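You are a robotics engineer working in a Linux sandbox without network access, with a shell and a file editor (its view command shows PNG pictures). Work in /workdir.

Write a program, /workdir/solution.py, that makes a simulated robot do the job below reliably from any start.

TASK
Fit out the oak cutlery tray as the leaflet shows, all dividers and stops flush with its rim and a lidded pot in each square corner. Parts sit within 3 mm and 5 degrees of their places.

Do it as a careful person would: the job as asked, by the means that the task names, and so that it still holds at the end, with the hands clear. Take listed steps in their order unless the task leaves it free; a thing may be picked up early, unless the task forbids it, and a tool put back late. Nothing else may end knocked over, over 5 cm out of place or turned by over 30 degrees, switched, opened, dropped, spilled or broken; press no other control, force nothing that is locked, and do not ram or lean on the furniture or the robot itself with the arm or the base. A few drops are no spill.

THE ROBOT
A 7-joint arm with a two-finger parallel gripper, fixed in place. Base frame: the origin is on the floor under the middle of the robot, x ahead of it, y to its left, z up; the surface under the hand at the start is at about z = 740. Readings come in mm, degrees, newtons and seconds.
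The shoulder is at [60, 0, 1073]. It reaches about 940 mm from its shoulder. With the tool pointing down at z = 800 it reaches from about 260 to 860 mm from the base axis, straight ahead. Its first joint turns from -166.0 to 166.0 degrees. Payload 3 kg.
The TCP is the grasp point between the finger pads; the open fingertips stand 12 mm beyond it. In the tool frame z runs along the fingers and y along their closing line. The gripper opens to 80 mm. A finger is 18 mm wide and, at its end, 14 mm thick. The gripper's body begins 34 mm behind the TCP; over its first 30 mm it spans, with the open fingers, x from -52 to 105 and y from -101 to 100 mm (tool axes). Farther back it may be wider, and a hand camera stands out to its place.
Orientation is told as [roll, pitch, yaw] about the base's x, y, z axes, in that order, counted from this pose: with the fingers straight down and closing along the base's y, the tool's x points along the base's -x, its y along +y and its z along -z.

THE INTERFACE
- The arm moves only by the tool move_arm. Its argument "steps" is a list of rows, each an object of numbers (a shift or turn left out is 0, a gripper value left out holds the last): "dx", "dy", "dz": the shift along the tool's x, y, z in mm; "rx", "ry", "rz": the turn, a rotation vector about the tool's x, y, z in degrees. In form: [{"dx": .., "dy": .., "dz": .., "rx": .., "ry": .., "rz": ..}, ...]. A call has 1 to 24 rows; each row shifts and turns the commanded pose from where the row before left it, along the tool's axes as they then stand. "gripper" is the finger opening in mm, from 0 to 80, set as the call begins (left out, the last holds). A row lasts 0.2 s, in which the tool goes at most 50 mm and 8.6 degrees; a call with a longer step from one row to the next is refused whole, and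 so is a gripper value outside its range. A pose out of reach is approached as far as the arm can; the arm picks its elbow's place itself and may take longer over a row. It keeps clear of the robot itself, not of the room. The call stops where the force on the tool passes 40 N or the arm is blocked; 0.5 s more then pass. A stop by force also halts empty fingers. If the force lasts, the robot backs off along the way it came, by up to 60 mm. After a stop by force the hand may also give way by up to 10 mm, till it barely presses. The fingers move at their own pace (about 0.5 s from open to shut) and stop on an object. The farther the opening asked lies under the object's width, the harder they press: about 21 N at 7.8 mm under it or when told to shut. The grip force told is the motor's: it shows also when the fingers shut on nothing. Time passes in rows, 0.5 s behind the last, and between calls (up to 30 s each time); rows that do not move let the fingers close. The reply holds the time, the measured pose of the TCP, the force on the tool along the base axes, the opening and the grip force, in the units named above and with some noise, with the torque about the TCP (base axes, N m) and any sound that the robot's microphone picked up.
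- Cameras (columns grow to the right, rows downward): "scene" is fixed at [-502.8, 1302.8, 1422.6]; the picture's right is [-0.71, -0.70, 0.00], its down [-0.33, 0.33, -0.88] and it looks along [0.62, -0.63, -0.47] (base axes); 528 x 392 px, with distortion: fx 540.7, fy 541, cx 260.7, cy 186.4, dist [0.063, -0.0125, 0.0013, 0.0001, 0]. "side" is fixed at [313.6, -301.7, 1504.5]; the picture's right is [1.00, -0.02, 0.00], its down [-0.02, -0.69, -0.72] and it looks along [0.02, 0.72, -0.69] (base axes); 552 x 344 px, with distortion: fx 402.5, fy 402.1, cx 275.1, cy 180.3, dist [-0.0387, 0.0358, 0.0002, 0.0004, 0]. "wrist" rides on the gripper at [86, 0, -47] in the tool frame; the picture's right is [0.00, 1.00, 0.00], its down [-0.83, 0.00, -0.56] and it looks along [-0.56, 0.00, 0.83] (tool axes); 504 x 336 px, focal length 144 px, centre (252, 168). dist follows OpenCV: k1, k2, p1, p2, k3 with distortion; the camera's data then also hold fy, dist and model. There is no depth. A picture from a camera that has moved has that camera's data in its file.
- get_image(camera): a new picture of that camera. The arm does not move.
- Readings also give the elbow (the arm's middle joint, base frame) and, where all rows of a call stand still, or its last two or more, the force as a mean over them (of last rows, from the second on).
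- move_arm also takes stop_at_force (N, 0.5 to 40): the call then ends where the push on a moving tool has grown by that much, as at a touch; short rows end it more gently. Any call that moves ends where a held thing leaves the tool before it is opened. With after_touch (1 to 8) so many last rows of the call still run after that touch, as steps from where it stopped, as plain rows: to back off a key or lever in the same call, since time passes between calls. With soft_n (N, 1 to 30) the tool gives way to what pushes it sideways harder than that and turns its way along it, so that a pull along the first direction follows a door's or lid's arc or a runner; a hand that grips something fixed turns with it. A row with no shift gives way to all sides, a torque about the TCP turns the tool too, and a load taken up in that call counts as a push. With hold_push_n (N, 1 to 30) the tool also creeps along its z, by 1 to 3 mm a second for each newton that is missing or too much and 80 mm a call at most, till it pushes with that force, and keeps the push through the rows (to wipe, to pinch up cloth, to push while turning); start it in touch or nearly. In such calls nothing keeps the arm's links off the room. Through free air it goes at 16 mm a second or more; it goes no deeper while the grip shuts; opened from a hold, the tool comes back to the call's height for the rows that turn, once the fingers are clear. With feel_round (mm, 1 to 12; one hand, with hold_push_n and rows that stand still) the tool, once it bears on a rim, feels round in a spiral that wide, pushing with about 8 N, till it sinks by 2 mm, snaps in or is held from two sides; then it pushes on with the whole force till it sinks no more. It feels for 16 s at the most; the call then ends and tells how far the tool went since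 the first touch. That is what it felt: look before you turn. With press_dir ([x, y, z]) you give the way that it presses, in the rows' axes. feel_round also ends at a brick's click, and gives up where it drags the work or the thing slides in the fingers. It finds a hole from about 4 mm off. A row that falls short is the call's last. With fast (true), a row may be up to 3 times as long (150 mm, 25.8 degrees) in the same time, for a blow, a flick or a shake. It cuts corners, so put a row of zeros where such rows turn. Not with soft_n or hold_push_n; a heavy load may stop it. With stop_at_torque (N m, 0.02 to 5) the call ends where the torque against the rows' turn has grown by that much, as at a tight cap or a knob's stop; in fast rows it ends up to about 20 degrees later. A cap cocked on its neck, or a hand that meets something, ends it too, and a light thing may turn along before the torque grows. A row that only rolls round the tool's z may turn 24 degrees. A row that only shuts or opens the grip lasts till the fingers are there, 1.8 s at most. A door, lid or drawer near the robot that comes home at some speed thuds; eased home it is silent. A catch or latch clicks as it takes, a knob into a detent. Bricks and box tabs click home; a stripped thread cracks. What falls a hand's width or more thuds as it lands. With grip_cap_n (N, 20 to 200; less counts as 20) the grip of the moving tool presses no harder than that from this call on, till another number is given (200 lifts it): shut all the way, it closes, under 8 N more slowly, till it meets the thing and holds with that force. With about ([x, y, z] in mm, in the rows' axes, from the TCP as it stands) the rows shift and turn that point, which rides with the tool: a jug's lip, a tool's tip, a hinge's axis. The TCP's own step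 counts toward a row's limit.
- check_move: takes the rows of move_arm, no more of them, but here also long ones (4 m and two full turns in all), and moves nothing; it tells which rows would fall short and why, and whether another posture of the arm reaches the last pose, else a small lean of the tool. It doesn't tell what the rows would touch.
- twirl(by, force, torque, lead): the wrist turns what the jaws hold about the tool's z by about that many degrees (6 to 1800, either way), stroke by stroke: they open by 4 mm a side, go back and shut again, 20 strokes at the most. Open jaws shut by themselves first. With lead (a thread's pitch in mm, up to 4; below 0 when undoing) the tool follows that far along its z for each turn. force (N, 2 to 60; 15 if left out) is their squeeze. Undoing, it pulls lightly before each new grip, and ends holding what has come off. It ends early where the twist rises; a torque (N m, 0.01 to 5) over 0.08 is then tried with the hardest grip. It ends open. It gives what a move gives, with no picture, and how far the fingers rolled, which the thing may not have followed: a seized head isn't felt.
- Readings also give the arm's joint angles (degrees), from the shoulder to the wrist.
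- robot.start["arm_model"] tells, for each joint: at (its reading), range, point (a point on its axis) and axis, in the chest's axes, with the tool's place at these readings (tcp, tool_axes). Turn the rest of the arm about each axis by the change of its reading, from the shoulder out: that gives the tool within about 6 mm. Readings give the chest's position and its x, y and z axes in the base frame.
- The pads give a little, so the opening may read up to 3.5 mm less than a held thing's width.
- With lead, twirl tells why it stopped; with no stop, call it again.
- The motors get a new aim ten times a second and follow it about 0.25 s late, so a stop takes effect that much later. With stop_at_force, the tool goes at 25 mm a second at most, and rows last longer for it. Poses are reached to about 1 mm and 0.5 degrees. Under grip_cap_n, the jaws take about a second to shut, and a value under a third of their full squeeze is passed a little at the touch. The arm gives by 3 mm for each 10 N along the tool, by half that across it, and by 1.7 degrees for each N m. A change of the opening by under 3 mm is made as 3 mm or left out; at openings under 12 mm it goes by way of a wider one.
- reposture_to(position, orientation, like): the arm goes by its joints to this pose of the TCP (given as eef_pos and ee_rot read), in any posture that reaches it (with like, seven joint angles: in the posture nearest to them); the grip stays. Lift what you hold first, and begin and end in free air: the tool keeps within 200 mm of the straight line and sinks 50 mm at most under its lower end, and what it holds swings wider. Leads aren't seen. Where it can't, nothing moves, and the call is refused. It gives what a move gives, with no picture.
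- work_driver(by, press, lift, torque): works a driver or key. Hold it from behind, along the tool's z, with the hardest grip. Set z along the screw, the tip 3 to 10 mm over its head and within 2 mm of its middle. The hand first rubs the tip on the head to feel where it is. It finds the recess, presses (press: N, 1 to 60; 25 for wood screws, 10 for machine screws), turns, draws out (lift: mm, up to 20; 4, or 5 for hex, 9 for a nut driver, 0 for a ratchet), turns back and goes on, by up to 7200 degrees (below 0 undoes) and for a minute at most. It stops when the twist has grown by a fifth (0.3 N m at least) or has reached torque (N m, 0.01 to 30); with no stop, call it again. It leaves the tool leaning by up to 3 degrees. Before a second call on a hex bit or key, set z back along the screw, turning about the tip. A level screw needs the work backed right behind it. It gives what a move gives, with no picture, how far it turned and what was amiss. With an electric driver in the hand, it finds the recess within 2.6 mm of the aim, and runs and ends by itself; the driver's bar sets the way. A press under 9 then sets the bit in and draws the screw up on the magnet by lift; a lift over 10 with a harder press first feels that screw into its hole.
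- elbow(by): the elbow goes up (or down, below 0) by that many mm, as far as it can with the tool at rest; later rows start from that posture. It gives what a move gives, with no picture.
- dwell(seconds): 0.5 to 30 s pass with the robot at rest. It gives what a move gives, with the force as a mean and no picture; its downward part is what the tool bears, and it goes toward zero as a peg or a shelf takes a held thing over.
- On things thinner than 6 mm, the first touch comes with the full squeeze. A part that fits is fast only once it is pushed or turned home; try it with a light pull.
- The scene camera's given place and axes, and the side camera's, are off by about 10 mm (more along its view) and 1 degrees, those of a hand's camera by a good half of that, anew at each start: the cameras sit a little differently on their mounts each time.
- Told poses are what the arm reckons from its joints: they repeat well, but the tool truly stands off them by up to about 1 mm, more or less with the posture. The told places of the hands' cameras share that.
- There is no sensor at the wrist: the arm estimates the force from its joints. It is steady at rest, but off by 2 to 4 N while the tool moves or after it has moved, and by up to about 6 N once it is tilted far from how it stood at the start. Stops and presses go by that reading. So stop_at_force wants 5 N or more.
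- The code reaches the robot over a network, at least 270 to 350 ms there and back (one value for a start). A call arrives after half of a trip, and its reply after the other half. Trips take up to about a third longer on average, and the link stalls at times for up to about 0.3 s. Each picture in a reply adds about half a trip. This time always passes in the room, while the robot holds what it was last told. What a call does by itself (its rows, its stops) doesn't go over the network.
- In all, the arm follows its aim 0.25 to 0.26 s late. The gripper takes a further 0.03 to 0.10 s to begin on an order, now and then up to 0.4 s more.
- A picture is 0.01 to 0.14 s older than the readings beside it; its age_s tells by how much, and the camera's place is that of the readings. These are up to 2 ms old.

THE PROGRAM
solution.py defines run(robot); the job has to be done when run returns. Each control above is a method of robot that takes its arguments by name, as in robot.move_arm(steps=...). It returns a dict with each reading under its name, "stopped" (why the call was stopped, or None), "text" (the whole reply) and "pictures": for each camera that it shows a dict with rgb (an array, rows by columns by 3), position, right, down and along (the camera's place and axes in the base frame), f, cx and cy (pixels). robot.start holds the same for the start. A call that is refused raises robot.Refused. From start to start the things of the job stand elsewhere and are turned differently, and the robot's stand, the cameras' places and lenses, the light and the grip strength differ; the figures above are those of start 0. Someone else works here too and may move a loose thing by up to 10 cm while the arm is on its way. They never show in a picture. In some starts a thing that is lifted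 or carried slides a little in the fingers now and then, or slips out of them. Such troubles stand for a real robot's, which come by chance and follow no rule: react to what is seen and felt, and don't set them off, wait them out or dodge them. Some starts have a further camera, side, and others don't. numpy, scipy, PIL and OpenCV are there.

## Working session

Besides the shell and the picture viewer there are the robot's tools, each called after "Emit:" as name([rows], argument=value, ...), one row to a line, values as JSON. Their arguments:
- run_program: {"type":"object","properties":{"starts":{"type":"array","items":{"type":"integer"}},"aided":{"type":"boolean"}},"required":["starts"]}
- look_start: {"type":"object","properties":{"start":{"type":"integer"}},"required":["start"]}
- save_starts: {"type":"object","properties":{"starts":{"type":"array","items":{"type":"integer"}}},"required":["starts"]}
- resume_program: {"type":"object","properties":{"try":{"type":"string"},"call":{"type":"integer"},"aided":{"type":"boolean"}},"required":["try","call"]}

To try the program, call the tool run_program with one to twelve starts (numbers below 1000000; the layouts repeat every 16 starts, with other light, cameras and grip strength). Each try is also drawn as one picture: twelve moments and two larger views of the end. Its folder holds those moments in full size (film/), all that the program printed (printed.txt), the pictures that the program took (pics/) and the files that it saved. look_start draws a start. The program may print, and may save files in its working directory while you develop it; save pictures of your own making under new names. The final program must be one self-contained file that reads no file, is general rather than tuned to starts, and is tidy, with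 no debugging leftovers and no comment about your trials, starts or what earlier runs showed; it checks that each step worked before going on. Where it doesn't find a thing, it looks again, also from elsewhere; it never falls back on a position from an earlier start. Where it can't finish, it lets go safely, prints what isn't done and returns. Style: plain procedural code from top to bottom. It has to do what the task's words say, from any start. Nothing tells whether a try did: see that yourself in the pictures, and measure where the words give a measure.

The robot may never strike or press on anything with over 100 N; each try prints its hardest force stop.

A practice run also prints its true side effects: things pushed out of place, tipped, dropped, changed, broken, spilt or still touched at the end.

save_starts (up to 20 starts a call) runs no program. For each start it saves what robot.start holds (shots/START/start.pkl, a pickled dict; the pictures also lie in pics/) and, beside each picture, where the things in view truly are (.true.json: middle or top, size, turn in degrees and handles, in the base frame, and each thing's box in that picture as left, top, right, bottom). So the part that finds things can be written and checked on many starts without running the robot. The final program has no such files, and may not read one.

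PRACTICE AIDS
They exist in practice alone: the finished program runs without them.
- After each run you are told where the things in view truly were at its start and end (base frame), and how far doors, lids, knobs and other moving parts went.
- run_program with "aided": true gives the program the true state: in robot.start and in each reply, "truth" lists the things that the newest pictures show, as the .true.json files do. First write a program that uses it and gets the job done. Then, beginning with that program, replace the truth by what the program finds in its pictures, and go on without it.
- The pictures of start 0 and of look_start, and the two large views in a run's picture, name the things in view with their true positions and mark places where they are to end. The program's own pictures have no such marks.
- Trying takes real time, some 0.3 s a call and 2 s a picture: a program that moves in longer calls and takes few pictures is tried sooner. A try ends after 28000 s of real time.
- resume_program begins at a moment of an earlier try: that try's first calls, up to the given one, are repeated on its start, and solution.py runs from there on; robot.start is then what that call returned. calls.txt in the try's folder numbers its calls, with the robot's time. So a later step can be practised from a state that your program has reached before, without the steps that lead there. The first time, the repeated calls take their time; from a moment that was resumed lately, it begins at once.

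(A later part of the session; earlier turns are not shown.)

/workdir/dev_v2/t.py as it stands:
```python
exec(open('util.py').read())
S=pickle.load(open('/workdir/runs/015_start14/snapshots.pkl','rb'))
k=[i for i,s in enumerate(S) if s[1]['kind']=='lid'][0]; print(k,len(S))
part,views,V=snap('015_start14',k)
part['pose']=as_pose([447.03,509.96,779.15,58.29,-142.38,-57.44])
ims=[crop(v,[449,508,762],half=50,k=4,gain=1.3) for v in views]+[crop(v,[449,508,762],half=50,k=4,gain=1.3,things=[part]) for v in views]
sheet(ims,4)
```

```bash
cd /workdir/dev; cat e_survey.py f_again.py
```

```text
# ---------------------------------------------------------------- surveying the table


def spot_tray(robot, frame):
    """Looks at a place from above and gives the tray that fits best there, and the views."""
    frame = shift(*frame[:2, 3], TABLE) @ turn(z=bearing(frame))
    views = [look_from(robot, frame, -130, y, 340, 0) for y in (-220, 220, 0)]
    trays = [new_thing("tray", pose) for pose in guess_trays(views, 2)]
    return max(trays, key=lambda tray: fit_tray(tray, views[-1:], 24)), views


def circle(robot, centre, height, radius):
    frame = shift(*centre[:2, 3], TABLE) @ turn(z=bearing(centre))
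    return [look_from(robot, frame @ turn(z=yaw), -radius, 0, height, 0) for yaw in (-80, 0, 90, 175)]


def find_tray(robot):
    """Finds the tray, and with it the hand camera's true mount and the table's colour."""
    pictures = robot.start["pictures"]
    views = [make_view(p, state["tool"] if name == "wrist" else None, state["opening"]) for name, p in pictures.items()]
    places = guess_trays(views, 1) + [turn(z=angle) @ shift(580) for angle in (0, 45, -45, 90, -90)]
    for place in places:
        state["mount"] = np.eye(4)
        tray, views = spot_tray(robot, place)
        views += circle(robot, tray["pose"], 240, 125)
        support, agreeing = calibrate(tray, views)
        log("tray", support, agreeing, as_step(state["mount"]), as_step(tray["pose"]))  #D
        if support > 0.35 and agreeing > 0.7:
            orient_tray(tray, views)
            state.update({"tray": tray, "site": tray["pose"], "things": [tray], "least support": 0.64 * support})
            learn_table_colour(tray, views)
            return
    raise Setback("the tray is nowhere to be seen")


def slot_contrast(plank, views, x, side, rows, facing):
    """How far a slot-wide strip of a plank differs from the wood before and after it.

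    rows are (y, z) places on the face whose normal is `facing`; side mirrors them.
    """
    points = np.array([[x + dx, y * side, z] for dx in (-11, -8, -1.5, 1.5, 8, 11) for y, z in rows])
    others, total, weights = [t for t in state["things"] if t is not plank], 0.0, 1e-3
    for view in views:
        warmth, light, seen = (a.reshape(3, 2, -1) for a in colours(view, carry(plank["pose"], points), others=others))
        clear, ray = seen.all((0, 1)), carry(inv(plank["pose"]), camera(view)[:3, 3]) - points.mean(0)
        squarely = ray * [1, side, 1] @ facing / norm(ray)
        if clear.any() and squarely > 0.15:
            before, middle, after = np.stack([warmth, light], -1)[:, :, clear].mean((1, 2))
            weight = clear.sum() * squarely * (200 / norm(ray)) ** 4
            total, weights = total + weight * np.sqrt(max(0, (middle - before) @ (middle - after))), weights + weight
    return total / weights


def tell_dividers(robot, planks, kinds, views):
    """Turns the long dividers' frames so that the notch is at +x, and tells them apart by their grooves."""
    def notch(plank, x):
        return max(slot_contrast(plank, views, x, side, [(4, 15), (4, 17), (4, 19)], (0, 1, 0)) for side in (1, -1))

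    def groove(plank, side):
        return (slot_contrast(plank, views, STOP_Y, side, [(4, z) for z in range(20, 42, 5)], (0, 1, 0))
                + slot_contrast(plank, views, STOP_Y, side, [(2.2, 43.8), (3, 43.5)], (0, 0, 1)))

    for plank in planks:
        log("notch", notch(plank, CROSS_Y), notch(plank, -CROSS_Y))  #D
        plank["pose"] = plank["pose"] @ turn(z=180 * (notch(plank, -CROSS_Y) > notch(plank, CROSS_Y)))
    views = views + [look_from(robot, plank["pose"], STOP_Y - 25, 0, 150, 0) for plank in planks]
    marks = [{"plain": 0, "left": groove(p, 1) - groove(p, -1), "right": groove(p, -1) - groove(p, 1)} for p in planks]
    log("grooves", [(groove(p, 1), groove(p, -1)) for p in planks])  #D
    best = max(itertools.permutations(kinds, len(planks)), key=lambda order: sum(m[k] for m, k in zip(marks, order)))
    for plank, kind in zip(planks, best):
        plank["kind"] = kind


def survey(robot):
    """Looks over the table on both sides of the tray and lists the parts."""
    frame = state["site"]
    state["views"] = views = [look_from(robot, frame, x, y, 250, yaw) for x, y, yaw in (
        (560, -70, 180), (480, 120, 180), (300, 110, 180), (400, -40, 180), (470, -170, 90), (320, -170, 90),
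        (170, -170, 90), (-160, -140, 90), (-300, -170, 90), (-450, -120, 90), (-300, 60, 180), (-140, 60, 180))]
    racks = []
    for kind, count in (("cross", 1), ("plain", 4), ("pot", 2), ("stop", 2), ("lid", 2)):
        found = find_parts(kind, count, views, frame @ shift(0, 70), 620, 280)
        for part in found if kind in HALF_LENGTH else ():
            yaw = heading(frame) + wrap(heading(inv(frame) @ part["pose"]) - 45, 180) + 45
            racks.append(new_thing(kind + " rack", shift(*part["pose"][:2, 3], TABLE) @ turn(z=yaw)))
        if kind == "plain":
            tell_dividers(robot, found, ("plain", *LONG), views)
    learn_colours(views)
    state["things"] += racks
    log([(t["kind"], round(heading(inv(frame) @ placed(t)))) for t in state["things"]])  #D

# ---------------------------------------------------------------- finding things again

BLURS, DIRECTIONS = (6.0, 3.0, 1.5, 0.8), 12
SIDES = [np.eye(4), turn(x=180), turn(x=90), turn(x=-90), turn(y=90), turn(y=-90)]


def find_tray_again(robot):
    """Finds the tray near where it was; what is in it has gone with it."""
    tray = state["tray"]
    found, views = spot_tray(robot, tray["pose"])
    found["pose"] = found["pose"] @ turn(z=180 * (abs(heading(inv(tray["pose"]) @ found["pose"])) > 90))
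    views += circle(robot, found["pose"], 240, 125)
    fits = []
    for pose in (tray["pose"], found["pose"]):
        tray["pose"] = shift(*pose[:2, 3], TABLE) @ turn(z=heading(pose))
        fits.append((fit_tray(tray, views, 12), tray["pose"]))
    support, tray["pose"] = max(fits, key=lambda fit: fit[0])
    log("tray again", [(s, as_step(p)) for s, p in fits])  #D
    if support < state["least support"]:
        raise Setback("the tray is nowhere to be seen")
    tray["lost"] = False


def palette(warmth, light):
    """How common each colour is among these, with some allowance for shade."""
    counts = np.histogram2d(light, warmth, 60, [[-4, 2], [-1.5, 1.5]])[0]
    return cv2.GaussianBlur(counts / max(counts.sum(), 1), (0, 0), sigmaX=0.9, sigmaY=2.0).astype(np.float32)


def learn_colours(views):
    """Keeps the palette of each kind of part."""
    for kind in {thing["kind"] for thing in known(state["tray"])}:
        found = [np.zeros((0, 2))]
        for part, view in itertools.product([thing for thing in known() if thing["kind"] == kind], views):
            if steep(view, part["pose"][:3, 3], 60):
                warmth, light, seen = colours(view, carry(part["pose"], edge_samples(kind)["inner"]), others=known(part))
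                found.append(np.c_[warmth, light][seen])
        state["palettes"][kind] = palette(*np.concatenate(found).T)


def colour_evidence(view, kind, labels):
    """How much more each pixel's colour speaks for the part than for what should be seen there (-1 to 1).

    labels tell the pixels of the known things apart; 0 is the table, and -1 what lies beyond it.
    """
    warmth, light = tones(view["rgb"])
    bins, usual = np.dstack([(warmth + 1.5) * 20, (light + 4) * 10]) - 0.5, np.zeros(labels.shape)
    for label in np.unique(labels):
        same = labels == max(label, 0)
        usual[labels == label] = sample(palette(warmth[same], light[same]), bins[labels == label])
    own = sample(state["palettes"][kind], bins) if kind in state["palettes"] else 1e-3
    return np.tanh(np.log((own + 1e-4) / (usual + 1e-3)) / 2)


def stray_edges(view):
    """The picture's edges that no known thing accounts for, by blur and direction."""
    logs = np.log(view["rgb"] + 8)
    gx, gy = (cv2.Sobel(logs, -1, *order, scale=1 / 4) for order in ((1, 0), (0, 1)))
    xx, yy, xy = ((a * b).sum(2) for a, b in ((gx, gx), (gy, gy), (gx, gy)))
    strength, angle = np.sqrt(xx + yy), np.arctan2(2 * xy, xx - yy) / 2
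    uv, across = np.dstack(np.indices(angle.shape)[::-1]), np.dstack([np.cos(angle), np.sin(angle)])
    ridge = (strength >= sample(strength, uv + across)) & (strength > sample(strength, uv - across))
    edges = ridge * strength ** 2 / (strength ** 2 + 0.2 ** 2)
    lines = [outline(thing, view) for thing in known()]
    spots, normals = (np.concatenate([line[key] for line in lines]) for key in ("uv", "normal"))
    maps = []
    for direction in np.arange(DIRECTIONS) * np.pi / DIRECTIONS:
        normal = np.array([np.cos(direction), np.sin(direction)])
        own = (edges * np.abs(across @ normal) ** 30).astype(np.float32)
        for spot in spots[np.abs(normals @ normal) > 0.9]:
            ends = [np.rint(16 * (spot + side * normal[::-1] * [-3, 3])).astype(int).tolist() for side in (-1, 1)]
            cv2.line(own, *ends, 0.0, 2, shift=4)
        maps.append([2.5 * blur * (cv2.GaussianBlur(own, (0, 0), blur) - cv2.GaussianBlur(own, (0, 0), 3 * blur + 3))
                     for blur in BLURS])
    return np.tanh(np.swapaxes(maps, 0, 1))


def clues(view, kind):
    """What a picture tells of a part in an unknown pose, and the depth from which on it would be hidden."""
    uv = np.dstack(np.indices(view["rgb"].shape[:2])[::-1])[::2, ::2]
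    rays = np.dstack([(uv - view["centre"]) / view["focal"], np.ones(uv.shape[:2])])
    eye, points = camera(view)[:3, 3], carry(camera(view), rays.reshape(-1, 3))
    hits = [first_hit(placed(thing), SHAPES[thing["kind"]]["boxes"], eye, points, -0.5) for thing in known()]
    hits = np.array([np.full(len(points), 1e6), first_hit(view["tool"], hand_boxes(view["opening"]), eye, points, 3.0), *hits])
    below = eye + (points - eye) * (eye[2] - TABLE) / np.maximum(eye[2] - points[:, 2:], 1e-3)
    beyond = (np.abs(carry(inv(state["site"]), below)[:, :2]) > [620, 180]).any(1) & (hits.argmin(0) == 0)
    depth, labels = (cv2.resize(np.float32(values).reshape(uv.shape[:2]), view["rgb"].shape[1::-1], interpolation=cv2.INTER_NEAREST)
                     for values in (hits.min(0), hits.argmin(0) - beyond))
    return {"view": view, "depth": depth, "edges": stray_edges(view), "colour": colour_evidence(view, kind, labels)}


@functools.lru_cache(None)
def edge_samples(kind):
    """Some 120 of a shape's edge points, evenly spread, and points a little inside them."""
    shape = dict(SHAPES[kind])
    shape["inner"] = shape["point"] - 2.5 * (shape["face_a"] + shape["face_b"])
    return {key: shape[key][::len(shape[key]) // 120].astype(np.float32)
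            for key in ("point", "inner", "along", "face_a", "face_b")}


def carry_all(poses, points):
    return points @ poses[:, :3, :3].transpose(0, 2, 1) + poses[:, None, :3, 3]


def likeness(kind, poses, all_clues, heights, level):
    """How well a part in each of the poses accounts for the pictures, without sinking into anything."""
    shape, poses = edge_samples(kind), poses.astype(np.float32)
    point, inner, score = shape["point"], shape["inner"], np.zeros(len(poses))
    for clue in all_clues:
        view = clue["view"]
        to_camera = inv(camera(view)).astype(np.float32) @ poses
        eye = -(to_camera[:, None, :3, 3] @ to_camera[:, :3, :3])[:, 0]
        facing = np.any([eye @ face.T > (point * face).sum(1) for face in (shape["face_a"], shape["face_b"])], 0)
        q, d = carry_all(to_camera, point), shape["along"] @ to_camera[:, :3, :3].transpose(0, 2, 1)
        angle = np.arctan2(q[..., 0] * d[..., 2] - d[..., 0] * q[..., 2], d[..., 1] * q[..., 2] - q[..., 1] * d[..., 2])
        direction = np.rint(angle * DIRECTIONS / np.pi).astype(int) % DIRECTIONS
        for at, image, weight in ((q, None, 1.0), (carry_all(to_camera, inner[::2]), clue["colour"], 0.5)):
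            u, v = np.moveaxis(np.rint(at[..., :2] / np.maximum(at[..., 2:], 1) * view["focal"] + view["centre"]).astype(int), -1, 0)
            seen = (u > 0) & (u < clue["depth"].shape[1]) & (v > 0) & (v < clue["depth"].shape[0])
            u, v = u * seen, v * seen
            seen &= at[..., 2] < clue["depth"][v, u]
            values = facing * clue["edges"][level][direction, v, u] if image is None else image[v, u]
            score += weight * (values * seen).sum(1) / len(point) / len(all_clues)
    room = clearance(heights, carry_all(poses, inner))
    astray = (np.abs(carry(inv(state["site"]), poses[:, :3, 3])[:, :2] - [0, 70]) > [720, 280]).any(1)
    return score + np.clip(room, -10, 0).mean(1) / 10 - np.maximum(0, room.min(1) - 22) / 100 - astray


def scatter(kind, pose, spread, count, heights, random):
    """Poses in which a part that was last known at `pose` might have come to rest."""
    middle, scale = bounds(kind).mean(0), random.choice([0.15, 0.5, 1, 1.5], (count, 1))
    sides = np.array([side[:3, :3] for side in SIDES])[random.choice(6, count, p=[0.3, 0.1, 0.2, 0.2, 0.1, 0.1])]
    tilts = random.normal(size=(count, 3)) * [25, 600 / extent(kind)[0] + 8, 0] * random.choice([0, 0.4, 1], (count, 1))
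    yaws = heading(pose) + random.normal(size=(count, 1)) * (20 + spread / 3 + 2000 / extent(kind)[0]) * scale
    poses = np.tile(np.eye(4), (count, 1, 1))
    poses[:, :3, :3] = (Rotation.from_euler("z", yaws, degrees=True) * Rotation.from_rotvec(tilts, degrees=True)).as_matrix() @ sides
    poses[:, :3, 3] = carry(pose, middle) + random.normal(size=(count, 3)) * spread * scale - poses[:, :3, :3] @ middle
    room = clearance(heights, carry_all(poses, edge_samples(kind)["point"])).min(1)
    poses[:, 2, 3] += random.uniform(0, 18, count) * random.choice([0, 1], count) - room
    return poses


def jitter(kind, poses, size, random):
    """The poses, each changed at random by about `size` mm."""
    middle, (x, y, z) = bounds(kind).mean(0), extent(kind) / 2
    scale = np.r_[1 + x / 60, 1, 1, np.degrees(1 / np.array([max(y, z), x, x]))]
    steps = random.normal(size=(len(poses), 6)) * size * scale * random.choice([0.1, 1], (len(poses), 6))
    change = np.tile(np.eye(4), (len(poses), 1, 1))
    change[:, :3, :3] = Rotation.from_rotvec(steps[:, 3:], degrees=True).as_matrix()
    change[:, :3, 3] = steps[:, :3] + middle - change[:, :3, :3] @ middle
    return poses @ change


def variants(kind):
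    """The turns that leave a part's bulk in place."""
    middle = np.array([0, 0, (LID_PLUG + LID_PLATE) / 2]) if kind == "lid" else bounds(kind).mean(0)
    turns = {"pot": SIDES, "lid": SIDES[:2]}.get(kind, SIDES[:2] + [turn(y=180), turn(z=180)])
    return [shift(*middle) @ pose @ shift(*-middle) for pose in turns]


def face_colours(part, views, face, points):
    """Warmth and brightness of points on a face (a frame with z outward), from the views that show them."""
    found = [np.zeros((0, 2))]
    for view in views:
        eye = carry(inv(face), camera(view)[:3, 3])
        warmth, light, seen = colours(view, carry(face, points), others=known(part))
        found.append(np.c_[warmth, light][seen & (eye[2] > 0.2 * norm(eye))])
    return np.concatenate(found).T


def hollow(pot, views):
    """How much darker the pot's opening looks than its outside; a middling value if it is out of sight."""
    faces = [placed(pot) @ shift(z=POT / 2) @ side @ shift(z=POT / 2) for side in SIDES]
    points = lattice(span(25, 6.25), span(25, 6.25), [0])
    inside = face_colours(pot, views, faces[0], points[np.abs(points).max(1) < 15])[1]
    outside = np.concatenate([face_colours(pot, views, face, points[np.abs(points).max(1) > 24])[1] for face in faces])
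    return np.median(outside) - np.median(inside) if len(inside) > 10 else 0.5


def knob(lid, views):
    """How much the end of the lid's knob looks like brass; a middling value if it is out of sight."""
    seen = face_colours(lid, views, placed(lid) @ shift(z=LID_TOP - 3), lattice(span(2, 2), span(2, 2), [0]))
    return np.clip(brass(*seen), 0, 1).mean() if seen.size else 0.5


def right_way_round(part, views):
    """How well the details suit the part's pose: a pot's hollow, a lid's knob, a divider's notches."""
    def notch(x, heights):
        return max(slot_contrast(part, views, x, side, [(4, z) for z in heights], (0, 1, 0)) for side in (1, -1))

    kind, below, above = part["kind"], (7, 12, 15, 18), (26, 29, 32, 37)
    if kind in LONG:
        return notch(CROSS_Y, below) - notch(CROSS_Y, above)
    if kind == "cross":
        return sum(notch(x, above) - notch(x, below) for x in LANES)
    return part["pose"][2, 2] if kind == "stop" else {"pot": hollow, "lid": knob}[kind](part, views)


def locate(part, views, spread):
    """Searches the pictures for a lost part in any pose; tells whether it is found."""
    kind, random = part["kind"], state["random"]
    all_clues, heights = [clues(view, kind) for view in views], relief(part, cv2.erode)
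    poses = scatter(kind, part["pose"], spread, 24000, heights, random)
    falls = np.array([shift(z=-depth) @ part["pose"] for depth in range(0, 90, 2)])
    falls = np.concatenate([falls, jitter(kind, np.repeat(falls, 30, 0), 4, random)])
    for level, (keep, size) in enumerate(((500, 9), (160, 5), (50, 2.5), (12, 1.2))):
        poses = np.concatenate([poses, falls])
        scores = np.concatenate([likeness(kind, some, all_clues, heights, level) for some in np.array_split(poses, 10)])
        best = np.argsort(-scores)[:keep]
        poses, scores = poses[best], scores[best]
        for _ in range(6 + 3 * level):
            trials = jitter(kind, np.repeat(poses, 6, 0), size, random).reshape(keep, 6, 4, 4)
            results = likeness(kind, trials.reshape(-1, 4, 4), all_clues, heights, level).reshape(keep, 6)
            better = np.flatnonzero(results.max(1) > scores)
            poses[better], scores[better] = trials[better, results[better].argmax(1)], results[better].max(1)
    part["pose"] = poses[scores.argmax()]
    if kind != "pot":
        refine(part, views, (2, 2, 2, 3, 3, 3), (2, 2, 1.5, 1.5))
    best_pose, fits = part["pose"], []
    for variant in variants(kind):
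        part["pose"] = best_pose @ variant
        fits.append((right_way_round(part, views), part["pose"]))
    log("   variants", [(s, p[2, 2]) for s, p in fits])  #D
    part["pose"] = max(fits, key=lambda fit: fit[0])[1]
    support = refine(part, views, (2, 2, 2, 3, 3, 3), (2, 2, 1.5, 1.5))
    log("   locate", np.sort(scores)[::-1][[0, 1, 2, -1]], support)  #D
    return scores.max() > 0.04 and support > state["least support"]


def find_again(robot, part):
    """Looks around the place where the part was lost, then farther afield, then on both sides of the tray."""
    def middle():
        return part["pose"] @ shift(*bounds(part["kind"]).mean(0))

    part.update(on="table", pose=placed(part))
    last, tall = part["pose"], top(part) - TABLE + 90
    rise(robot, 20)
    sides = [(state["site"] @ shift(x), 300, 150) for x in (380, -380)]
    for place, height, spread in [(last, 220, 50), (last, 320, 150)] + sides:
        part["pose"] = place
        views = circle(robot, middle(), max(height, tall), 0.55 * height)
        log("again", part["kind"], views[0]["n"], as_step(place))  #D
        state["snapshots"] = state.get("snapshots", []) + [snapshot(part, views)]  #D
        found = locate(part, views, spread)
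        if spread > 50 or norm((part["pose"] - place)[:2, 3]) > 80:
            place = middle()
            views = circle(robot, place, max(220, top(part) - TABLE + 90), 120)
            state["snapshots"].append(snapshot(part, views))  #D
            found = locate(part, views, 20) and norm((middle() - place)[:2, 3]) < 80
        log("found", found, as_step(part["pose"]), "up", part["pose"][2, 2], versus_truth(robot, part))  #D
        if found:
            if norm((part["pose"] - last)[:3, 3]) > 10:
                part["failed grips"] = []
            part["lost"] = False
            return
    part["pose"] = last
    raise Setback("it is nowhere to be seen")
```

```bash
cd /workdir/dev; cat g_plan.py
```

```text
# ---------------------------------------------------------------- choosing grips

KNOB = 13.0
CELL, PLAN_HALF = 2.0, 1200.0


def relief(without, grow=cv2.dilate):
    """A plan of the heights of all known things but one, each grown a little."""
    heights = np.full((int(2 * PLAN_HALF / CELL),) * 2, TABLE, np.float32)
    blocks = [carry(placed(thing), corners(block)) for thing in known(without) for block in SHAPES[thing["kind"]]["boxes"]]
    for points in sorted(blocks, key=lambda points: points[:, 2].max()):
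        cells = np.rint((points[:, :2] + PLAN_HALF) / CELL).astype(np.int32)
        cv2.fillConvexPoly(heights, cv2.convexHull(cells), points[:, 2].max())
    return grow(heights, np.ones((3, 3)))


def clearance(heights, points):
    """How high each point stands over the plan."""
    return points[..., 2] - sample(heights, (points[..., :2] + PLAN_HALF) / CELL, cv2.INTER_NEAREST)


@functools.lru_cache(None)
@functools.lru_cache(None)
def hand_points(opening):
    """Points on the outside of the hand."""
    points = [FOREARM_END]
    for low, high in (*hand_boxes(opening), *CAMERA_AND_WRIST):
        grid = lattice(*[np.linspace(a, b, int((b - a) / (10 if high[2] > -50 else 30)) + 2) for a, b in zip(low, high)])
        points.append(grid[((grid == low) | (grid == high)).any(1)])
    return np.concatenate(points)


def new_grip(point, approach, closing, width, cost, final):
    """A way to hold a part, with the fingertips at that point of its frame.

    A final grip is one with which the part can be fitted in.
    """
    pose = shift(*point - 12 * approach)
    pose[:3, :3] = np.c_[np.cross(closing, approach), closing, approach]
    return {"pose": pose, "width": width, "opening": width + 14, "cost": cost, "final": final}


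def side_grips(kind):
    """Grips on two opposite faces, from all round and at several depths and places."""
    low, high = SHAPES[kind]["boxes"][0] if kind == "lid" else bounds(kind)
    # A divider is best held where the camera just sees its end or its outer notch.
    camera_x, best, others = (inv(state["camera to tool"]) @ state["mount"])[0, 3], 0.0, ()
    if kind in LONG:
        best, others = camera_x - 18 - HALF_LENGTH[kind], (-124, -110, -90, -60, -15, 10, 30, 50, 90, 110, 124)
    elif kind == "cross":
        best, others = max(-17.0, camera_x - 4 + LANES[0]), (-152, -135, -118, -79, -52, 17, 52, 79, 118, 135, 152)
    elif kind == "stop":
        others = (-22, 22)
    axes = [axis for axis in range(3) if high[axis] - low[axis] < 66 and (axis < 2 or kind in HALF_LENGTH)]
    depths = (24, 13, 6.5) if kind in HALF_LENGTH else (16, 9, 6)
    for axis, sign, angle, along, depth in itertools.product(axes, (1, -1), range(0, 360, 15), (best, *others), depths):
        if along != best and (axis == 0 or angle % 45):
            continue
        closing = np.eye(3)[axis] * sign
        approach = turn(*closing * angle)[:3, :3] @ ([0, 1, 0] if axis == 2 else [0, 0, -1])
        anchor = (low + high) / 2 + [along * (sign if kind == "cross" else 1), 0, 0]
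        entry = np.min(np.where(approach > 0, anchor - low, high - anchor) / np.maximum(np.abs(approach), 1e-9))
        final = angle == 0 and kind != "lid" and (axis == 1 or kind == "pot") and (sign > 0 or kind not in LONG)
        cost = (depths[0] - depth) / 3 + abs(along - best * final) / 15 + (5 if along != best and final else 0)
        yield new_grip(anchor + (depth - entry) * approach, approach, closing, high[axis] - low[axis], cost, final)


def knob_grips():
    for yaw, pitch in itertools.product(range(0, 360, 15), (-45, -30, -15, 0, 15, 30, 45)):
        _, closing, approach = (turn(z=yaw) @ FINGERS_DOWN @ turn(y=pitch))[:3, :3].T
        point = np.array([0, 0, LID_PLATE + 1.3 + 9 * abs(np.sin(np.radians(pitch)))]) + 5 * approach * [1, 1, 0]
        yield new_grip(point, approach, closing, KNOB, -3.0, pitch == 0)


@functools.lru_cache(None)
@functools.lru_cache(None)
def grips(kind):
    """All grips in which only the finger pads meet the part, each also with the fingers barely opened."""
    found = [*side_grips(kind), *(knob_grips() if kind == "lid" else ())]
    found = [grip for grip in found
             if not within(SHAPES[kind]["boxes"], carry(grip["pose"], hand_points(grip["opening"]))).any()]
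    return found + [{**grip, "opening": grip["width"] + 7, "cost": grip["cost"] + 3} for grip in found]


def grip_cost(grip, pose, heights):
    """The cost of that grip on a part at that pose; infinite where the hand can't get there."""
    tool = pose @ grip["pose"]
    back = tool @ shift(z=-50)
    cost = grip["cost"] + lean(tool) / 15 + max(strain(tool), strain(back))
    if cost == np.inf:
        return cost
    points = hand_points(grip["opening"])
    room = min(clearance(heights, carry(at, points)).min() for at in (tool, tool @ shift(z=-20), back))
    return cost + max(0.0, 5 - room) if room > 1 else np.inf


def mistrust(grip, part):
    """The cost of a grip for being like those that have failed on the part."""
    return sum(4 * (grip is failed) + 4 * (norm((grip["pose"] - failed["pose"])[:3, 3]) < 15)
               for failed in part["failed grips"] if failed["width"] == grip["width"])


def crowding(tool):
    """How much that isn't listed, such as the leaflet, seems to stand where the hand's body would be."""
    body = carry(tool, lattice(np.linspace(-67, 120, 9), np.linspace(-116, 116, 11), [-28]))
    behind = carry(inv(state["site"]), body)[:, 1] > 180
    return occupancy(body[behind], state["views"], not_table).sum() / 3 if behind.any() else 0.0


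def stances(kind):
    """The ways in which a part may be set down on the table, each with a cost for what is then left to do."""
    on_end = [(20, turn(y=angle)) for angle in (90, -90)]
    on_side = [(40, turn(x=angle)) for angle in (90, -90)]
    tilts = {"pot": (15,), "lid": (25, 40, 55, 70)}.get(kind, ())
    tipping = [(tilt / 3, turn(z=yaw) @ turn(y=tilt) @ turn(z=-yaw)) for tilt in tilts for yaw in (0, 90, 180, 270)]
    options = {"pot": tipping + [(40, pose) for _, pose in on_end] + on_side, "lid": tipping + [(40, turn(y=180))], "stop": on_end + on_side}
    options = [(0, np.eye(4))] + options[kind] if kind in options else on_end
    points = np.concatenate([corners(block) for block in SHAPES[kind]["boxes"]])
    middle = bounds(kind).mean(0)
    return [(cost, shift(*-carry(pose, middle)[:2], -carry(pose, points)[:, 2].min()) @ pose) for cost, pose in options]


def free_spots(heights):
    """Places on the table with room around them, each with a cost."""
    points, size = plan_points(state["site"], 620, 170, 10)
    free = occupancy(points, state["views"], lambda warmth, light: 1 + 0 * warmth) > 0.9
    free &= (occupancy(points, state["views"], not_table) < 0.4) & (clearance(heights, points) > -1)
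    room = 10 * cv2.distanceTransform(np.pad(free.reshape(size), 1).astype(np.uint8), cv2.DIST_L2, 5)[1:-1, 1:-1].ravel()
    cost = np.maximum(0, 80 - room) / 8 + np.abs(norm(points[:, :2] - SHOULDER[:2], axis=1) - 540) / 60
    return [(cost[i], shift(*points[i])) for i in peaks(np.where(room >= 45, -cost, -np.inf), points, 10, 50) if room[i] >= 45]


def plan(part):
    """Chooses a grip, if any is free; if the part can't be fitted in with it, also a pose to set it down in first."""
    kind, pose, heights = part["kind"], placed(part), relief(part)
    options = [(grip_cost(grip, pose, heights) + mistrust(grip, part), grip) for grip in grips(kind)]
    options = sorted((option for option in options if option[0] < np.inf), key=lambda option: option[0])
    finals = [(cost + crowding(pose @ grip["pose"]), grip) for cost, grip in options if grip["final"]]
    log("plan", kind, len(options), [round(c) for c, _ in finals[:8]])  #D
    if finals:
        return min(finals, key=lambda option: option[0])[1], None

    pairs = [(cost + left + lean(stance @ grip["pose"]) / 15, grip, stance)
             for cost, grip in options for left, stance in stances(kind)
             if carry(stance @ grip["pose"], hand_points(grip["opening"]))[:, 2].min() > 1]
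    spots, best = free_spots(heights), (np.inf, None, None)
    for cost, grip, stance in sorted(pairs, key=lambda pair: pair[0])[:40]:
        cost += crowding(pose @ grip["pose"])
        for (spot_cost, spot), yaw in itertools.product(spots, range(0, 360, 15)):
            if cost + spot_cost + grip["cost"] >= best[0]:
                continue
            rest = spot @ turn(z=bearing(spot) + yaw) @ stance
            total = cost + spot_cost + grip_cost(grip, rest, heights)
            if total < best[0] and extent(kind)[0] > 100:
                total += min(grip_cost(g, rest, heights) for g in grips(kind) if g["final"])
            if total < best[0]:
                best = total, grip, rest
    log("   detour", len(pairs), len(spots), best[0], *([] if best[1] is None else [as_step(best[1]["pose"]), best[1]["width"], as_step(best[2]), lean(pose @ best[1]["pose"]), twist(pose @ best[1]["pose"]), lean(best[2] @ best[1]["pose"]), twist(best[2] @ best[1]["pose"])]))  #D
    return best[1:]


def presses(part):
    """Poses of the shut fingers on top of the part, in the base frame, each with a cost."""
    kind, pose = part["kind"], placed(part)
    for along in np.unique(span(0.6, 0.3) * extent(kind)[0] / 2 * (extent(kind)[0] > 100)):
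        middle = carry(pose, bounds(kind).mean(0) + [along, 0, 0])
        depth = first_hit(pose, SHAPES[kind]["boxes"], middle + [0, 0, 400], middle[None], 0.0)[0]
        spot = shift(z=400 * (1 - min(depth, 1))) @ shift(*middle) @ turn(z=np.degrees(np.arctan2(*pose[1::-1, 0])))
        for yaw, (pitch, aside) in itertools.product(range(0, 360, 15), ((0, 0), (0, 6), (0, -6), (15, -9), (30, -9))):
            tool = spot @ turn(z=yaw) @ FINGERS_DOWN @ turn(y=pitch) @ shift(-aside, 0, -12)
            yield {"pose": tool, "opening": 0, "cost": abs(along) / 15 + abs(aside) / 3}


def plan_slide(part):
    """For a part that no grip reaches: where to press on it, and how to slide it to where one does."""
    kind, pose, heights = part["kind"], placed(part), relief(part)
    bare = np.full_like(heights, TABLE)
    usable = sorted((grip for grip in grips(kind) if grip_cost(grip, pose, bare) + mistrust(grip, part) < 30),
                    key=lambda grip: lean(pose @ grip["pose"]))[:200]
    body = carry(pose, edge_samples(kind)["inner"])
    touching, options = np.minimum(clearance(heights, body), 0).sum(), []
    for angle in np.degrees(np.arctan2(*pose[1::-1, 0])) + np.arange(0, 360, 22.5):
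        for length in range(10, 130, 10):
            slide = shift(*turn(z=angle)[:3, 0] * length)
            off_site = (np.abs(carry(inv(state["site"]) @ slide, body.mean(0))[:2]) > [620, 150]).any()
            if off_site or np.minimum(clearance(heights, carry(slide, body)), 0).sum() < touching - 10:
                break
            costs = sorted(grip_cost(grip, slide @ pose, heights) + 10 * (not grip["final"]) for grip in usable)
            options.append((np.mean(np.minimum(costs[:4], 60)) + crowding(slide @ pose @ shift(z=30)) + length / 20, slide))
    free = [press for press in presses(part) if grip_cost(press, np.eye(4), heights) < np.inf]
    log("   slides", len(usable), len(options), len(free), sorted(round(o[0]) for o in options)[:6])  #D
    for _, slide in sorted(options, key=lambda option: option[0]):
        stages = [as_pose(as_step(slide) * share) for share in np.linspace(0, 1, 6)]
        costs = [max(grip_cost(press, stage, heights) for stage in stages) for press in free]
        if min(costs, default=np.inf) < np.inf:
            return free[np.argmin(costs)]["pose"], slide
    raise Setback("the hand can't get at it")
```

```bash
cd /workdir/dev; cat h_task.py; cat t.py; cat util.py; cat build.py; cat ed.py
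```

```text
# ---------------------------------------------------------------- picking up and setting down


def pick(robot, part, grip):
    """Takes the part where it lies, after a last look at it."""
    part.update(on="table", pose=placed(part))
    travel(robot, part["pose"] @ grip["pose"] @ shift(z=-50), gripper=grip["opening"])
    view, before = look(robot), part["pose"]
    steps = steps_of(span(3, 0.5), span(3, 0.5), yaw=span(1, 0.5)) @ parent_axes(part)
    part["pose"] = part["pose"] @ as_pose(search(part, [view], steps))
    support = refine(part, [view], (3, 3, 0.3, 0.1, 0.1, 3))
    log("pre-grasp", part["kind"], view["n"], support, as_step(inv(before) @ part["pose"]))  #D
    if support < state["least support"]:
        part.update({"pose": before, "lost": True, "failed grips": part["failed grips"] + [grip]})
        raise Setback("it is no longer where it was")

    tool = part["pose"] @ grip["pose"]
    move(robot, tool @ shift(z=-40), tool, stop_at_force=8)
    if np.abs(as_step(inv(tool) @ state["tool"])).max() < 4:
        set_fingers(robot, 0)
    x, _, z, _, pitch, _ = as_step(inv(tool) @ state["tool"])
    log("gripped", state["opening"], as_step(inv(tool) @ state["tool"]))  #D
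    if abs(state["opening"] - grip["width"] + 0.5) > 2.5:
        part.update({"lost": True, "failed grips": part["failed grips"] + [grip]})
        let_go(robot, grip["width"])
        raise Setback("the fingers did not get hold of it")
    part.update(on="hand", origin=part["pose"], width=grip["width"], pose=inv(grip["pose"] @ as_pose([x, 0, z, 0, pitch, 0])))
    rise(robot, 50)


def slide_clear(robot, part):
    """Presses the shut fingers on the part and slides it to where it can be gripped."""
    tool, slide = plan_slide(part)
    log("slide", as_step(tool), slide[:3, 3])  #D
    part.update({"on": "table", "pose": placed(part), "lost": True, "failed grips": []})
    travel(robot, tool @ shift(z=-40), gripper=0)
    move(robot, tool @ shift(z=15), pace=3, stop_at_force=6)
    move(robot, shift(z=-2) @ state["aim"])
    log("   pressing", as_step(inv(tool) @ state["tool"]), state["reply"]["ft_force"])  #D
    move(robot, slide @ state["aim"], pace=5, stop_at_force=14)
    log("   slid", as_step(inv(slide @ tool) @ state["tool"]), state["reply"]["ft_force"])  #D
    part["pose"] = shift(*(state["tool"] - tool)[:2, 3]) @ part["pose"]
    rise(robot, 30)


def let_go(robot, width):
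    set_fingers(robot, width + 12)
    move(robot, state["aim"] @ shift(z=-50), pace=15)


def fit_held(part, views, lengthwise=1.0):
    """Fits the part in the hand. It is taken to have slid or pivoted far only where the pictures clearly say so."""
    start, fits = part["pose"], []
    for widths, favour in (((0.7,), 0.04), ((10, 2), 0.0)):
        part["pose"] = start
        for wide in widths:
            pads, reach = inv(part["pose"]), span(wide, wide / 10)
            pivots = [as_step(pads @ turn(y=pitch) @ part["pose"]) for pitch in span(wide, wide / 14)]
            slides = steps_of(np.unique(reach * lengthwise), span(0.8 * lengthwise, 0.4), reach) @ parent_axes(part)
            part["pose"] = part["pose"] @ as_pose(search(part, views, (np.array(pivots)[:, None] + slides).reshape(-1, 6)))
        sigma = (0.1 + lengthwise, 1, 2, 0.3, 1, 2 if part["width"] == KNOB else 0.3)
        fits.append((refine(part, views, sigma, (2, 1.5, 1.5, 1.5)) + favour, part["pose"]))
    log("   fits", [(s, as_step(inv(start) @ p)[[0, 2, 4]]) for s, p in fits])  #D
    support, part["pose"] = max(fits, key=lambda fit: fit[0])
    return support


def hover(robot, part, pose):
    """Pictures of the held part against three backgrounds, ending a little above the pose."""
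    tool, views = pose @ inv(part["pose"]), []
    travel(robot, shift(z=26) @ tool @ shift(12 if lean(tool) > 20 else 28))
    for target in (state["aim"], shift(z=21) @ tool @ shift(8, 12), shift(z=16) @ tool):
        if views:
            move(robot, target, pace=20)
        views.append(look(robot))
    return views


def set_down(robot, part, rest):
    """Sets the held part down in that pose."""
    fit_held(part, hover(robot, part, shift(z=10) @ rest))
    tool = rest @ inv(part["pose"])
    move(robot, shift(z=12) @ tool, pace=10)
    move(robot, tool, pace=3, stop_at_force=8)
    part.update(on="table", pose=placed(part, state["tool"]))
    log("set down", as_step(inv(rest) @ part["pose"]), state["reply"]["ft_force"])  #D
    part["lost"] = part["kind"] in ("pot", "lid") or np.abs(as_step(inv(rest) @ part["pose"])).max() > 4
    let_go(robot, part["width"])


# ---------------------------------------------------------------- fitting in

SYMMETRY = {"cross": (0, 180), "stop": (0, 180), "pot": (0, 90, 180, 270), "lid": (0, 90, 180, 270)}
# For each attempt: the nudge along and across the part, and the force at which to stop.
ATTEMPTS = ((0, 0, 8), (0, 0, 8), (0.5, 0, 10), (-0.5, 0, 10), (0, 0.6, 12), (0, -0.6, 12), (1.3, 0, 15))


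def track_tray(views):
    tray = state["tray"]
    tray["pose"] = shift(*tray["pose"][:2, 3], TABLE) @ turn(z=heading(tray["pose"]))
    steps = steps_of(span(4, 0.5), span(4, 0.5), span(1, 0.5), yaw=span(1.5, 0.25))
    before = tray["pose"]  #D
    tray["pose"] = tray["pose"] @ as_pose(search(tray, views, steps))
    support = refine(tray, views, (3, 3, 1, 0.2, 0.2, 1))
    log("   tray", support, as_step(inv(before) @ tray["pose"]))  #D
    if support < state["least support"]:
        tray["lost"] = True
        raise Setback("the tray is no longer where it was")


def foot(part):
    """The corners of the part's underside, in its own frame."""
    return corners(bounds(part["kind"]))[::2]


def insert(robot, part, host, seat):
    """Lowers the held part into its seat, a pose in the frame of the tray or of a pot."""
    kind, half, away = part["kind"], extent(part["kind"])[0] / 2, 1.0
    depth = LID_PLUG if kind == "lid" else RIM - FLOOR

    def tool_at(height, nudge=np.eye(4)):
        return placed(host) @ seat @ shift(z=height) @ nudge @ inv(part["pose"])

    turns = [turn(z=angle) for angle in SYMMETRY.get(kind, (0,))]
    seat = seat @ min(turns, key=lambda turned: strain(within_reach(tool_at(0, turned))))
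    for along, across, force in ATTEMPTS:
        views = hover(robot, part, placed(host) @ seat @ shift(z=depth))
        track_tray(views)
        if host is not state["tray"]:
            before = host["pose"]  #D
            refine(host, views, (0.6, 0.6, 0.2, 0.1, 0.1, 0.6), (1.5, 1.5, 1.5))
            log("   pot", as_step(inv(before) @ host["pose"]))  #D
        before = part["pose"]  #D
        support = fit_held(part, views)
        log("hover", kind, views[-1]["n"], support, as_step(inv(before) @ part["pose"]), along * away, across)  #D
        if support < 0.8 * state["least support"]:
            raise Setback("it can't be made out in the fingers")

        # After a catch the part is moved away from the end that caught, and a divider is swung at that end.
        nudge = shift(along * away, across)
        if half > 100:
            nudge = shift(along * away, across / 2) @ turn(z=np.degrees(-away * across / 2 / half))
        settle(robot, tool_at(depth + 4, nudge), carry(part["pose"], foot(part)), (0.3, 0.25))

        # The fingers that hold a pot stay above the rim; a lid is pressed home.
        fingers = (inv(placed(host)) @ tool_at(0) @ shift(z=12))[2, 3]
        end = max(0.0, RIM + 2 - fingers) if kind == "pot" else 1.0
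        for height, allowed in [(-1.0, 3.5)] if kind == "lid" else [(depth - 11, depth - 6), (end, end + 9)]:
            rise(robot, (tool_at(height) - state["aim"])[2, 3], pace=3, stop_at_force=force)
            view = look(robot)
            support = fit_held(part, [view], 0.0)
            heights = carry(inv(placed(host) @ seat) @ placed(part, state["tool"]), foot(part))[:, 2]
            log("down", view["n"], support, state["reply"]["ft_force"], height, heights)  #D
            if heights.max() > allowed:
                break
        else:
            part.update(on="tray", pose=inv(state["tray"]["pose"]) @ placed(host) @ seat)
            return let_go(robot, part["width"])
        if np.ptp(heights) > 3:
            away = -np.sign(foot(part)[heights.argmax(), 0])
        rise(robot, depth + 20 - heights.min(), pace=10)
    raise Setback("it does not go in")


def is_seated(part, views):
    """Whether the pictures show the part right down in the seat that it is listed in.

    If a raised or tilted pose suits them clearly better, the part is given that one.
    """
    seat, kind, fits = part["pose"], part["kind"], []
    half_x, half_y, _ = extent(kind) / 2
    tilts = np.degrees(span(6, 1))
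    steps = steps_of(z=np.arange(0, 12, 0.5), roll=tilts / half_y if half_y > 20 else (0,), pitch=tilts / half_x)
    for start, favour in ((seat, 0.05), (seat @ as_pose(search(part, views, steps)), 0.0)):
        part["pose"] = start
        support = refine(part, views, (0.5, 0.5, 0.3, *np.degrees([0.3 / max(half_y, 28), 0.3 / half_x]), 0.5), (1.5, 1.5, 1.5))
        fits.append((support + favour, part["pose"]))
    support, part["pose"] = max(fits, key=lambda fit: fit[0])
    raised = (carry(inv(seat) @ part["pose"], foot(part)) - foot(part))[:, 2]
    upright = kind in HALF_LENGTH or right_way_round(part, views) > 0.6
    log("seated", kind, views[-1]["n"], [f[0] for f in fits], raised, upright)  #D
    return support > 1.1 * state["least support"] and raised.max() < 3 and upright


def inspect(robot, part):
    """Looks at a part that is listed in its seat, from two opposite sides."""
    middle = shift(*placed(part)[:2, 3], TABLE) @ turn(z=heading(placed(part)))
    views = [look_from(robot, middle @ turn(z=yaw), -95, 0, 185, 0) for yaw in (82, -98)]
    track_tray(views)
    return is_seated(part, views)


def has_got_in(robot, part, host, seat, slack):
    """Whether a part that was last known within `slack` of its seat turns out to sit in it."""
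    for angle in SYMMETRY.get(part["kind"], (0,)):
        pose, before = placed(host) @ seat @ turn(z=angle), dict(part)
        if np.abs(carry(placed(part), foot(part)) - carry(pose, foot(part)))[:, :2].max() < slack and lean(placed(part)) < 20:
            part.update(on="tray", pose=inv(state["tray"]["pose"]) @ pose, lost=False)
            if inspect(robot, part):
                return True
            part.update(before)
    return False


# ---------------------------------------------------------------- the job

NAMES = {"cross": "cross divider", "plain": "plain divider", "left": "left housed divider",
         "right": "right housed divider", "stop": "lane stop", "pot": "pot", "lid": "lid"}
JOBS = [("cross", shift(0, CROSS_Y, FLOOR))]
JOBS += [(kind, shift(LANES[lane], 0, FLOOR) @ turn(z=90)) for kind, lane in (("plain", 1), ("plain", 2), ("left", 0), ("right", 3))]
JOBS += [("stop", shift(side * 132.2, STOP_Y, FLOOR)) for side in (-1, 1)]
JOBS += [("pot", shift(side * 131.2, 101.2, FLOOR)) for side in (-1, 1)]
JOBS += [("lid", shift(z=POT - LID_PLUG))] * 2
TRIES = 16


def fit_part(robot, part, host, seat):
    """Gets the part into its seat, starting afresh after each setback; tells whether it is there."""
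    for _ in range(TRIES):
        try:
            if held():
                set_down(robot, part, part["origin"])
            if state["tray"]["lost"]:
                find_tray_again(robot)
            if part["lost"]:
                if has_got_in(robot, part, host, seat, 25):
                    return True
                find_again(robot, part)
                if has_got_in(robot, part, host, seat, 8):
                    return True
            grip, rest = plan(part)
            if grip is None:
                slide_clear(robot, part)
                continue
            pick(robot, part, grip)
            if rest is not None:
                set_down(robot, part, rest)
                continue
            insert(robot, part, host, seat)
            if inspect(robot, part):
                return True
            part["lost"] = True
        except (Setback, robot.Refused) as setback:
            print(f"{NAMES[part['kind']]}: {setback}")
            log("SETBACK", part["kind"], setback)  #D
    return False


def next_part(kind):
    """The loose part of that kind that is nearest to the tray; one yet to be found if none is listed."""
    loose = [thing for thing in state["things"] if thing["kind"] == kind and thing["on"] == "table"]
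    if not loose:
        loose = [{**new_thing(kind, state["site"]), "lost": True}]
        state["things"] += loose
    return min(loose, key=lambda thing: norm((thing["pose"] - state["site"])[:2, 3]))


def fit_out(robot, undone):
    """Does the jobs in their order, striking each off the list, and then checks them all once more."""
    find_tray(robot)
    survey(robot)
    pots, fitted = [], []
    for kind, seat in JOBS:
        part, host = next_part(kind), pots.pop(0) if kind == "lid" else state["tray"]
        if not fit_part(robot, part, host, seat):
            return
        undone.remove(kind)
        fitted.append((part, host, seat))
        if kind == "pot":
            pots.append(part)

    views = circle(robot, state["tray"]["pose"], 210, 125)
    track_tray(views)
    for part, host, seat in fitted:
        if part["kind"] == "pot" or is_seated(part, views) or has_got_in(robot, part, host, seat, 25):
            continue
        part["lost"] = True
        if part["kind"] == "cross" or not fit_part(robot, part, host, seat):
            undone.append(part["kind"])


def withdraw(robot):
    """Sets down what the hand may still hold and lifts it clear."""
    for part in held():
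        set_down(robot, part, part["origin"])
    rise(robot, max(0.0, TABLE + 260 - state["aim"][2, 3]), pace=30)


def run(robot):
    robot = Recorder(robot)  #D
    note(robot.start)
    state["camera to tool"] = inv(make_view(robot.start["pictures"]["wrist"])["told"]) @ state["tool"]
    undone = [kind for kind, _ in JOBS]
    for step in (functools.partial(fit_out, undone=undone), withdraw):
        try:
            step(robot)
        except (Setback, robot.Refused) as setback:
            print(f"Stopped: {setback}")
        except Exception:  #D
            import traceback; traceback.print_exc(file=sys.stdout)  #D
    print("Not fitted: " + ", ".join(NAMES[kind] for kind in undone) if undone else "The tray is fitted out.")
    log("END", undone)  #D
    robot.save()  #D
exec(open('util.py').read())
import time
def add_racks():
    if any('rack' in t['kind'] for t in state['things']): return
    S=state['site']
    for k,x,y,a in [('cross',225,16,90)]+[('plain',x,-12,90) for x in (-225,-271.7,-318.3,-365)]+[('stop',x,-135,0) for x in (300,395)]:
        state['things'].append(new_thing(k+' rack',S@shift(x,y)@turn(z=a)))
for s in (16,20,23,26,27):
    st,part,views=pickle.load(open(f'stuck/016_{s}.pkl','rb')); state.update(st); add_racks(); t0=time.time()
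    pickle.dump((dict(state),part,views),open(f'stuck/016_{s}.pkl','wb'))
    print('==',s,len(grips(part['kind'])),time.time()-t0)
    g,rest=plan(part); print(time.time()-t0, g and (as_step(g['pose']),g['opening']))
    if g is None:
        try:
            tool,sl=plan_slide(part); print(time.time()-t0,as_step(inv(state['site'])@tool@FINGERS_DOWN),state['site'][:3,:3].T@sl[:3,3])
        except Setback as e: print(e)
import sys,pickle,glob,json,numpy as np,cv2
from PIL import Image
np.set_printoptions(suppress=True,linewidth=200,precision=2)
for f in sorted(glob.glob('/workdir/dev/[a-h]_*.py')): exec(compile(open(f).read(),f,'exec'))
exec(open('/workdir/dev/z_dev.py').read())
def log(*a): print(*[fmt(x) for x in a])
def tool_of(r):
    T=np.eye(4);T[:3,:3]=Rotation.from_euler('xyz',r['ee_rot'],degrees=True).as_matrix();T[:3,3]=r['eef_pos'];return T@FINGERS_DOWN
def lview(l): return make_view(l['pic'],tool_of(l['r']),l['r']['gripper_width'])
def draw(view,things,k=3,gain=1.3,box=None):
    im=cv2.resize(np.clip(view['rgb']*gain,0,255).astype('u1'),None,fx=k,fy=k,interpolation=cv2.INTER_CUBIC)
    for t in things:
        for u,v in outline(t,view)['uv']:
            cv2.circle(im,(int((u+.5)*k),int((v+.5)*k)),0 if k<3 else 1,(0,255,255),-1)
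    return im if box is None else im[box[1]*k:box[3]*k,box[0]*k:box[2]*k]
def sheet(ims,cols,out='/workdir/dev/b.png'):
    ims=[np.asarray(i) for i in ims];ims=[np.dstack([i]*3) if i.ndim==2 else i for i in ims]
    w=max(i.shape[1] for i in ims)+2;h=max(i.shape[0] for i in ims)+2
    M=Image.new('RGB',(w*cols,h*((len(ims)+cols-1)//cols)))
    for i,t in enumerate(ims):M.paste(Image.fromarray(t.astype('u1')),((i%cols)*w,(i//cols)*h))
    M.save(out)
def old_survey(i):
    return pickle.load(open(f'/workdir/runs/008_start{i}/log.pkl' if i<8 else f'/workdir/runs/009_start{i+16}/log.pkl','rb'))
def load(i):
    L=old_survey(i); m,P=pickle.load(open('/workdir/dev/cal.pkl','rb'))[i]
    state['mount']=m; tray=new_thing('tray',P); state['things']=[tray]
    return L,tray,[lview(l) for l in L[1:]]
KN={'cross':'cross','plain':'divider','stop':'stop','pot':'walnut pot','lid':'lid','leaflet':'leaflet'}
def truths(L):
    out={}
    for l in L:
        for t in (l.get('truth') or l['r'].get('truth') or []): out[(t['name'],tuple(t['centre']))]=t
    return list(out.values())
def err(t,TR):
    c=[x for x in TR if KN.get(t['kind'],'divider') in x['name']]
    if not c: return np.array([-1,-1.])
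    x=min(c,key=lambda x:norm(np.array(x['centre'][:2])-t['pose'][:2,3]))
    return np.array([norm(np.array(x['centre'][:2])-t['pose'][:2,3]),wrap(heading(t['pose'])-x['yaw'],90)])
def run_views(run):
    start,calls=pickle.load(open(f'/workdir/runs/{run}/calls.pkl','rb'))
    note(start) if 'aim' in state else (state.update(aim=np.eye(4)),note(start))
    if 'wrist' in start['pictures']: state["camera to tool"]=inv(make_view(start['pictures']['wrist'])['told'])@state['tool']
    V=[];op=80
    for k,(name,kw,r) in enumerate(calls):
        if name=='get_image':
            p=r['pictures'].get('wrist')
            if p is None: V.append(make_view(list(r['pictures'].values())[0])); continue
            v=make_view(p,opening=op); v['tool']=v['told']@state["camera to tool"]; v['n']=len(V); v['call']=k+1; V.append(v)
        elif 'gripper_width' in r: op=r['gripper_width']
    return V
def prep(run,T):
    V=run_views(run); state.update(mount=np.eye(4),things=[]); state['table colour']=np.zeros(2)
    tray=new_thing('tray',T); fit_tray(tray,V[2:3],24)
    calibrate(tray,V[:7]); state.update(tray=tray,things=[tray]); learn_table_colour(tray,V[:7])
    return V,tray
import re
def tray_of(run):
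    l=[x for x in open(f'/workdir/runs/{run}/dev.txt') if re.search(r'c\d+ tray [0-9]',x)][-1]
    a=[np.array(g.split(),float) for g in re.findall(r'\[([^\]]*)\]',l)]
    return as_pose(a[0]),as_pose(a[1])
def setup(run):
    m,T=tray_of(run); V=run_views(run); state.update(mount=m,things=[]); state['table colour']=np.zeros(2)
    tray=new_thing('tray',T); orient_tray(tray,V[:7]); state.update(tray=tray,things=[tray]); learn_table_colour(tray,V[:7])
    return V,tray
def rect(view,frame,hx,hy,cell,gain=1.2):
    pts,size=plan_points(frame,hx,hy,cell)
    uv,seen=pixels(view,carry(inv(camera(view)),pts))
    im=(sample(view['rgb'],uv,cv2.INTER_CUBIC)*seen[:,None]*gain).reshape(*size,3).transpose(1,0,2)[::-1].clip(0,255).astype('u1').copy()
    for k in span(max(hx,hy),20):
        c=(255,0,0) if k==0 else (0,160,255)
        x=int(round((k+hx)/cell)); y=int(round((hy-k)/cell))
        if 0<=x<im.shape[1]: im[::4,x]=c
        if 0<=y<im.shape[0]: im[y,::4]=c
    return im
def snap(run,k):
    V=run_views(run); S=pickle.load(open(f'/workdir/runs/{run}/snapshots.pkl','rb'))
    st,part,ns=S[k]; state.update(st)
    if 'palettes' not in st:
        things,sv=pickle.load(open(f'/workdir/runs/{run}/survey.pkl','rb'))
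        state.update(things=things,tray=things[0],palettes={}); learn_colours([V[n] for n in sv]); state['palettes']['right']=state['palettes']['left']; state.update(st)
    return part,[V[n] for n in ns],V
def crop(view,point,half=45,k=4,gain=1.6,things=(),gamma=1.0):
    u,v=pixels(view,carry(inv(camera(view)),[point]))[0][0].round().astype(int)
    im=draw(view,things,k=k,gain=gain)
    im=np.pad(im,((half*k,half*k),(half*k,half*k),(0,0)))
    u=np.clip(u,0,503);v=np.clip(v,0,335)
    return (255*(im[v*k:(v+2*half)*k,u*k:(u+2*half)*k]/255)**gamma).astype('u1')
def survey_views(run,V):
    l=[x for x in open(f'/workdir/runs/{run}/dev.txt') if re.search(r'c\d+ tray [0-9]',x)][-1]; c=int(l.split()[1][1:])
    return [v for v in V if v['call']>c][:12]
def scene(run,k=-1):
    part,views,V=snap(run,k); state['views']=survey_views(run,V)
    state['things']=[t for t in state['things']]
    locate(part,views,50); part['lost']=False
    return part,views
import glob,sys,re
src=''.join(open(f).read() for f in sorted(glob.glob('/workdir/dev/[a-h]_*.py')))
if 'final' in sys.argv: src=''.join(l for l in src.splitlines(True) if not l.rstrip().endswith('#D'))
else: src+=open('/workdir/dev/z_dev.py').read()
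open('/workdir/solution.py','w').write(src)
print(len(src.splitlines()),'lines')
def sub(f,a,b):
    s=open(f).read(); assert s.count(a)==1,(f,a,s.count(a)); open(f,'w').write(s.replace(a,b))
def swap(f,name,new):
    """replace top-level def name by new text"""
    import re
    s=open(f).read(); m=re.search(r'^def %s\(.*?(?=^\S|\Z)'%name,s,re.S|re.M); assert m,name
    tail='\n\n' if m.end()<len(s) else ''
    open(f,'w').write(s[:m.start()]+new.strip('\n')+'\n'+tail+s[m.end():])
```

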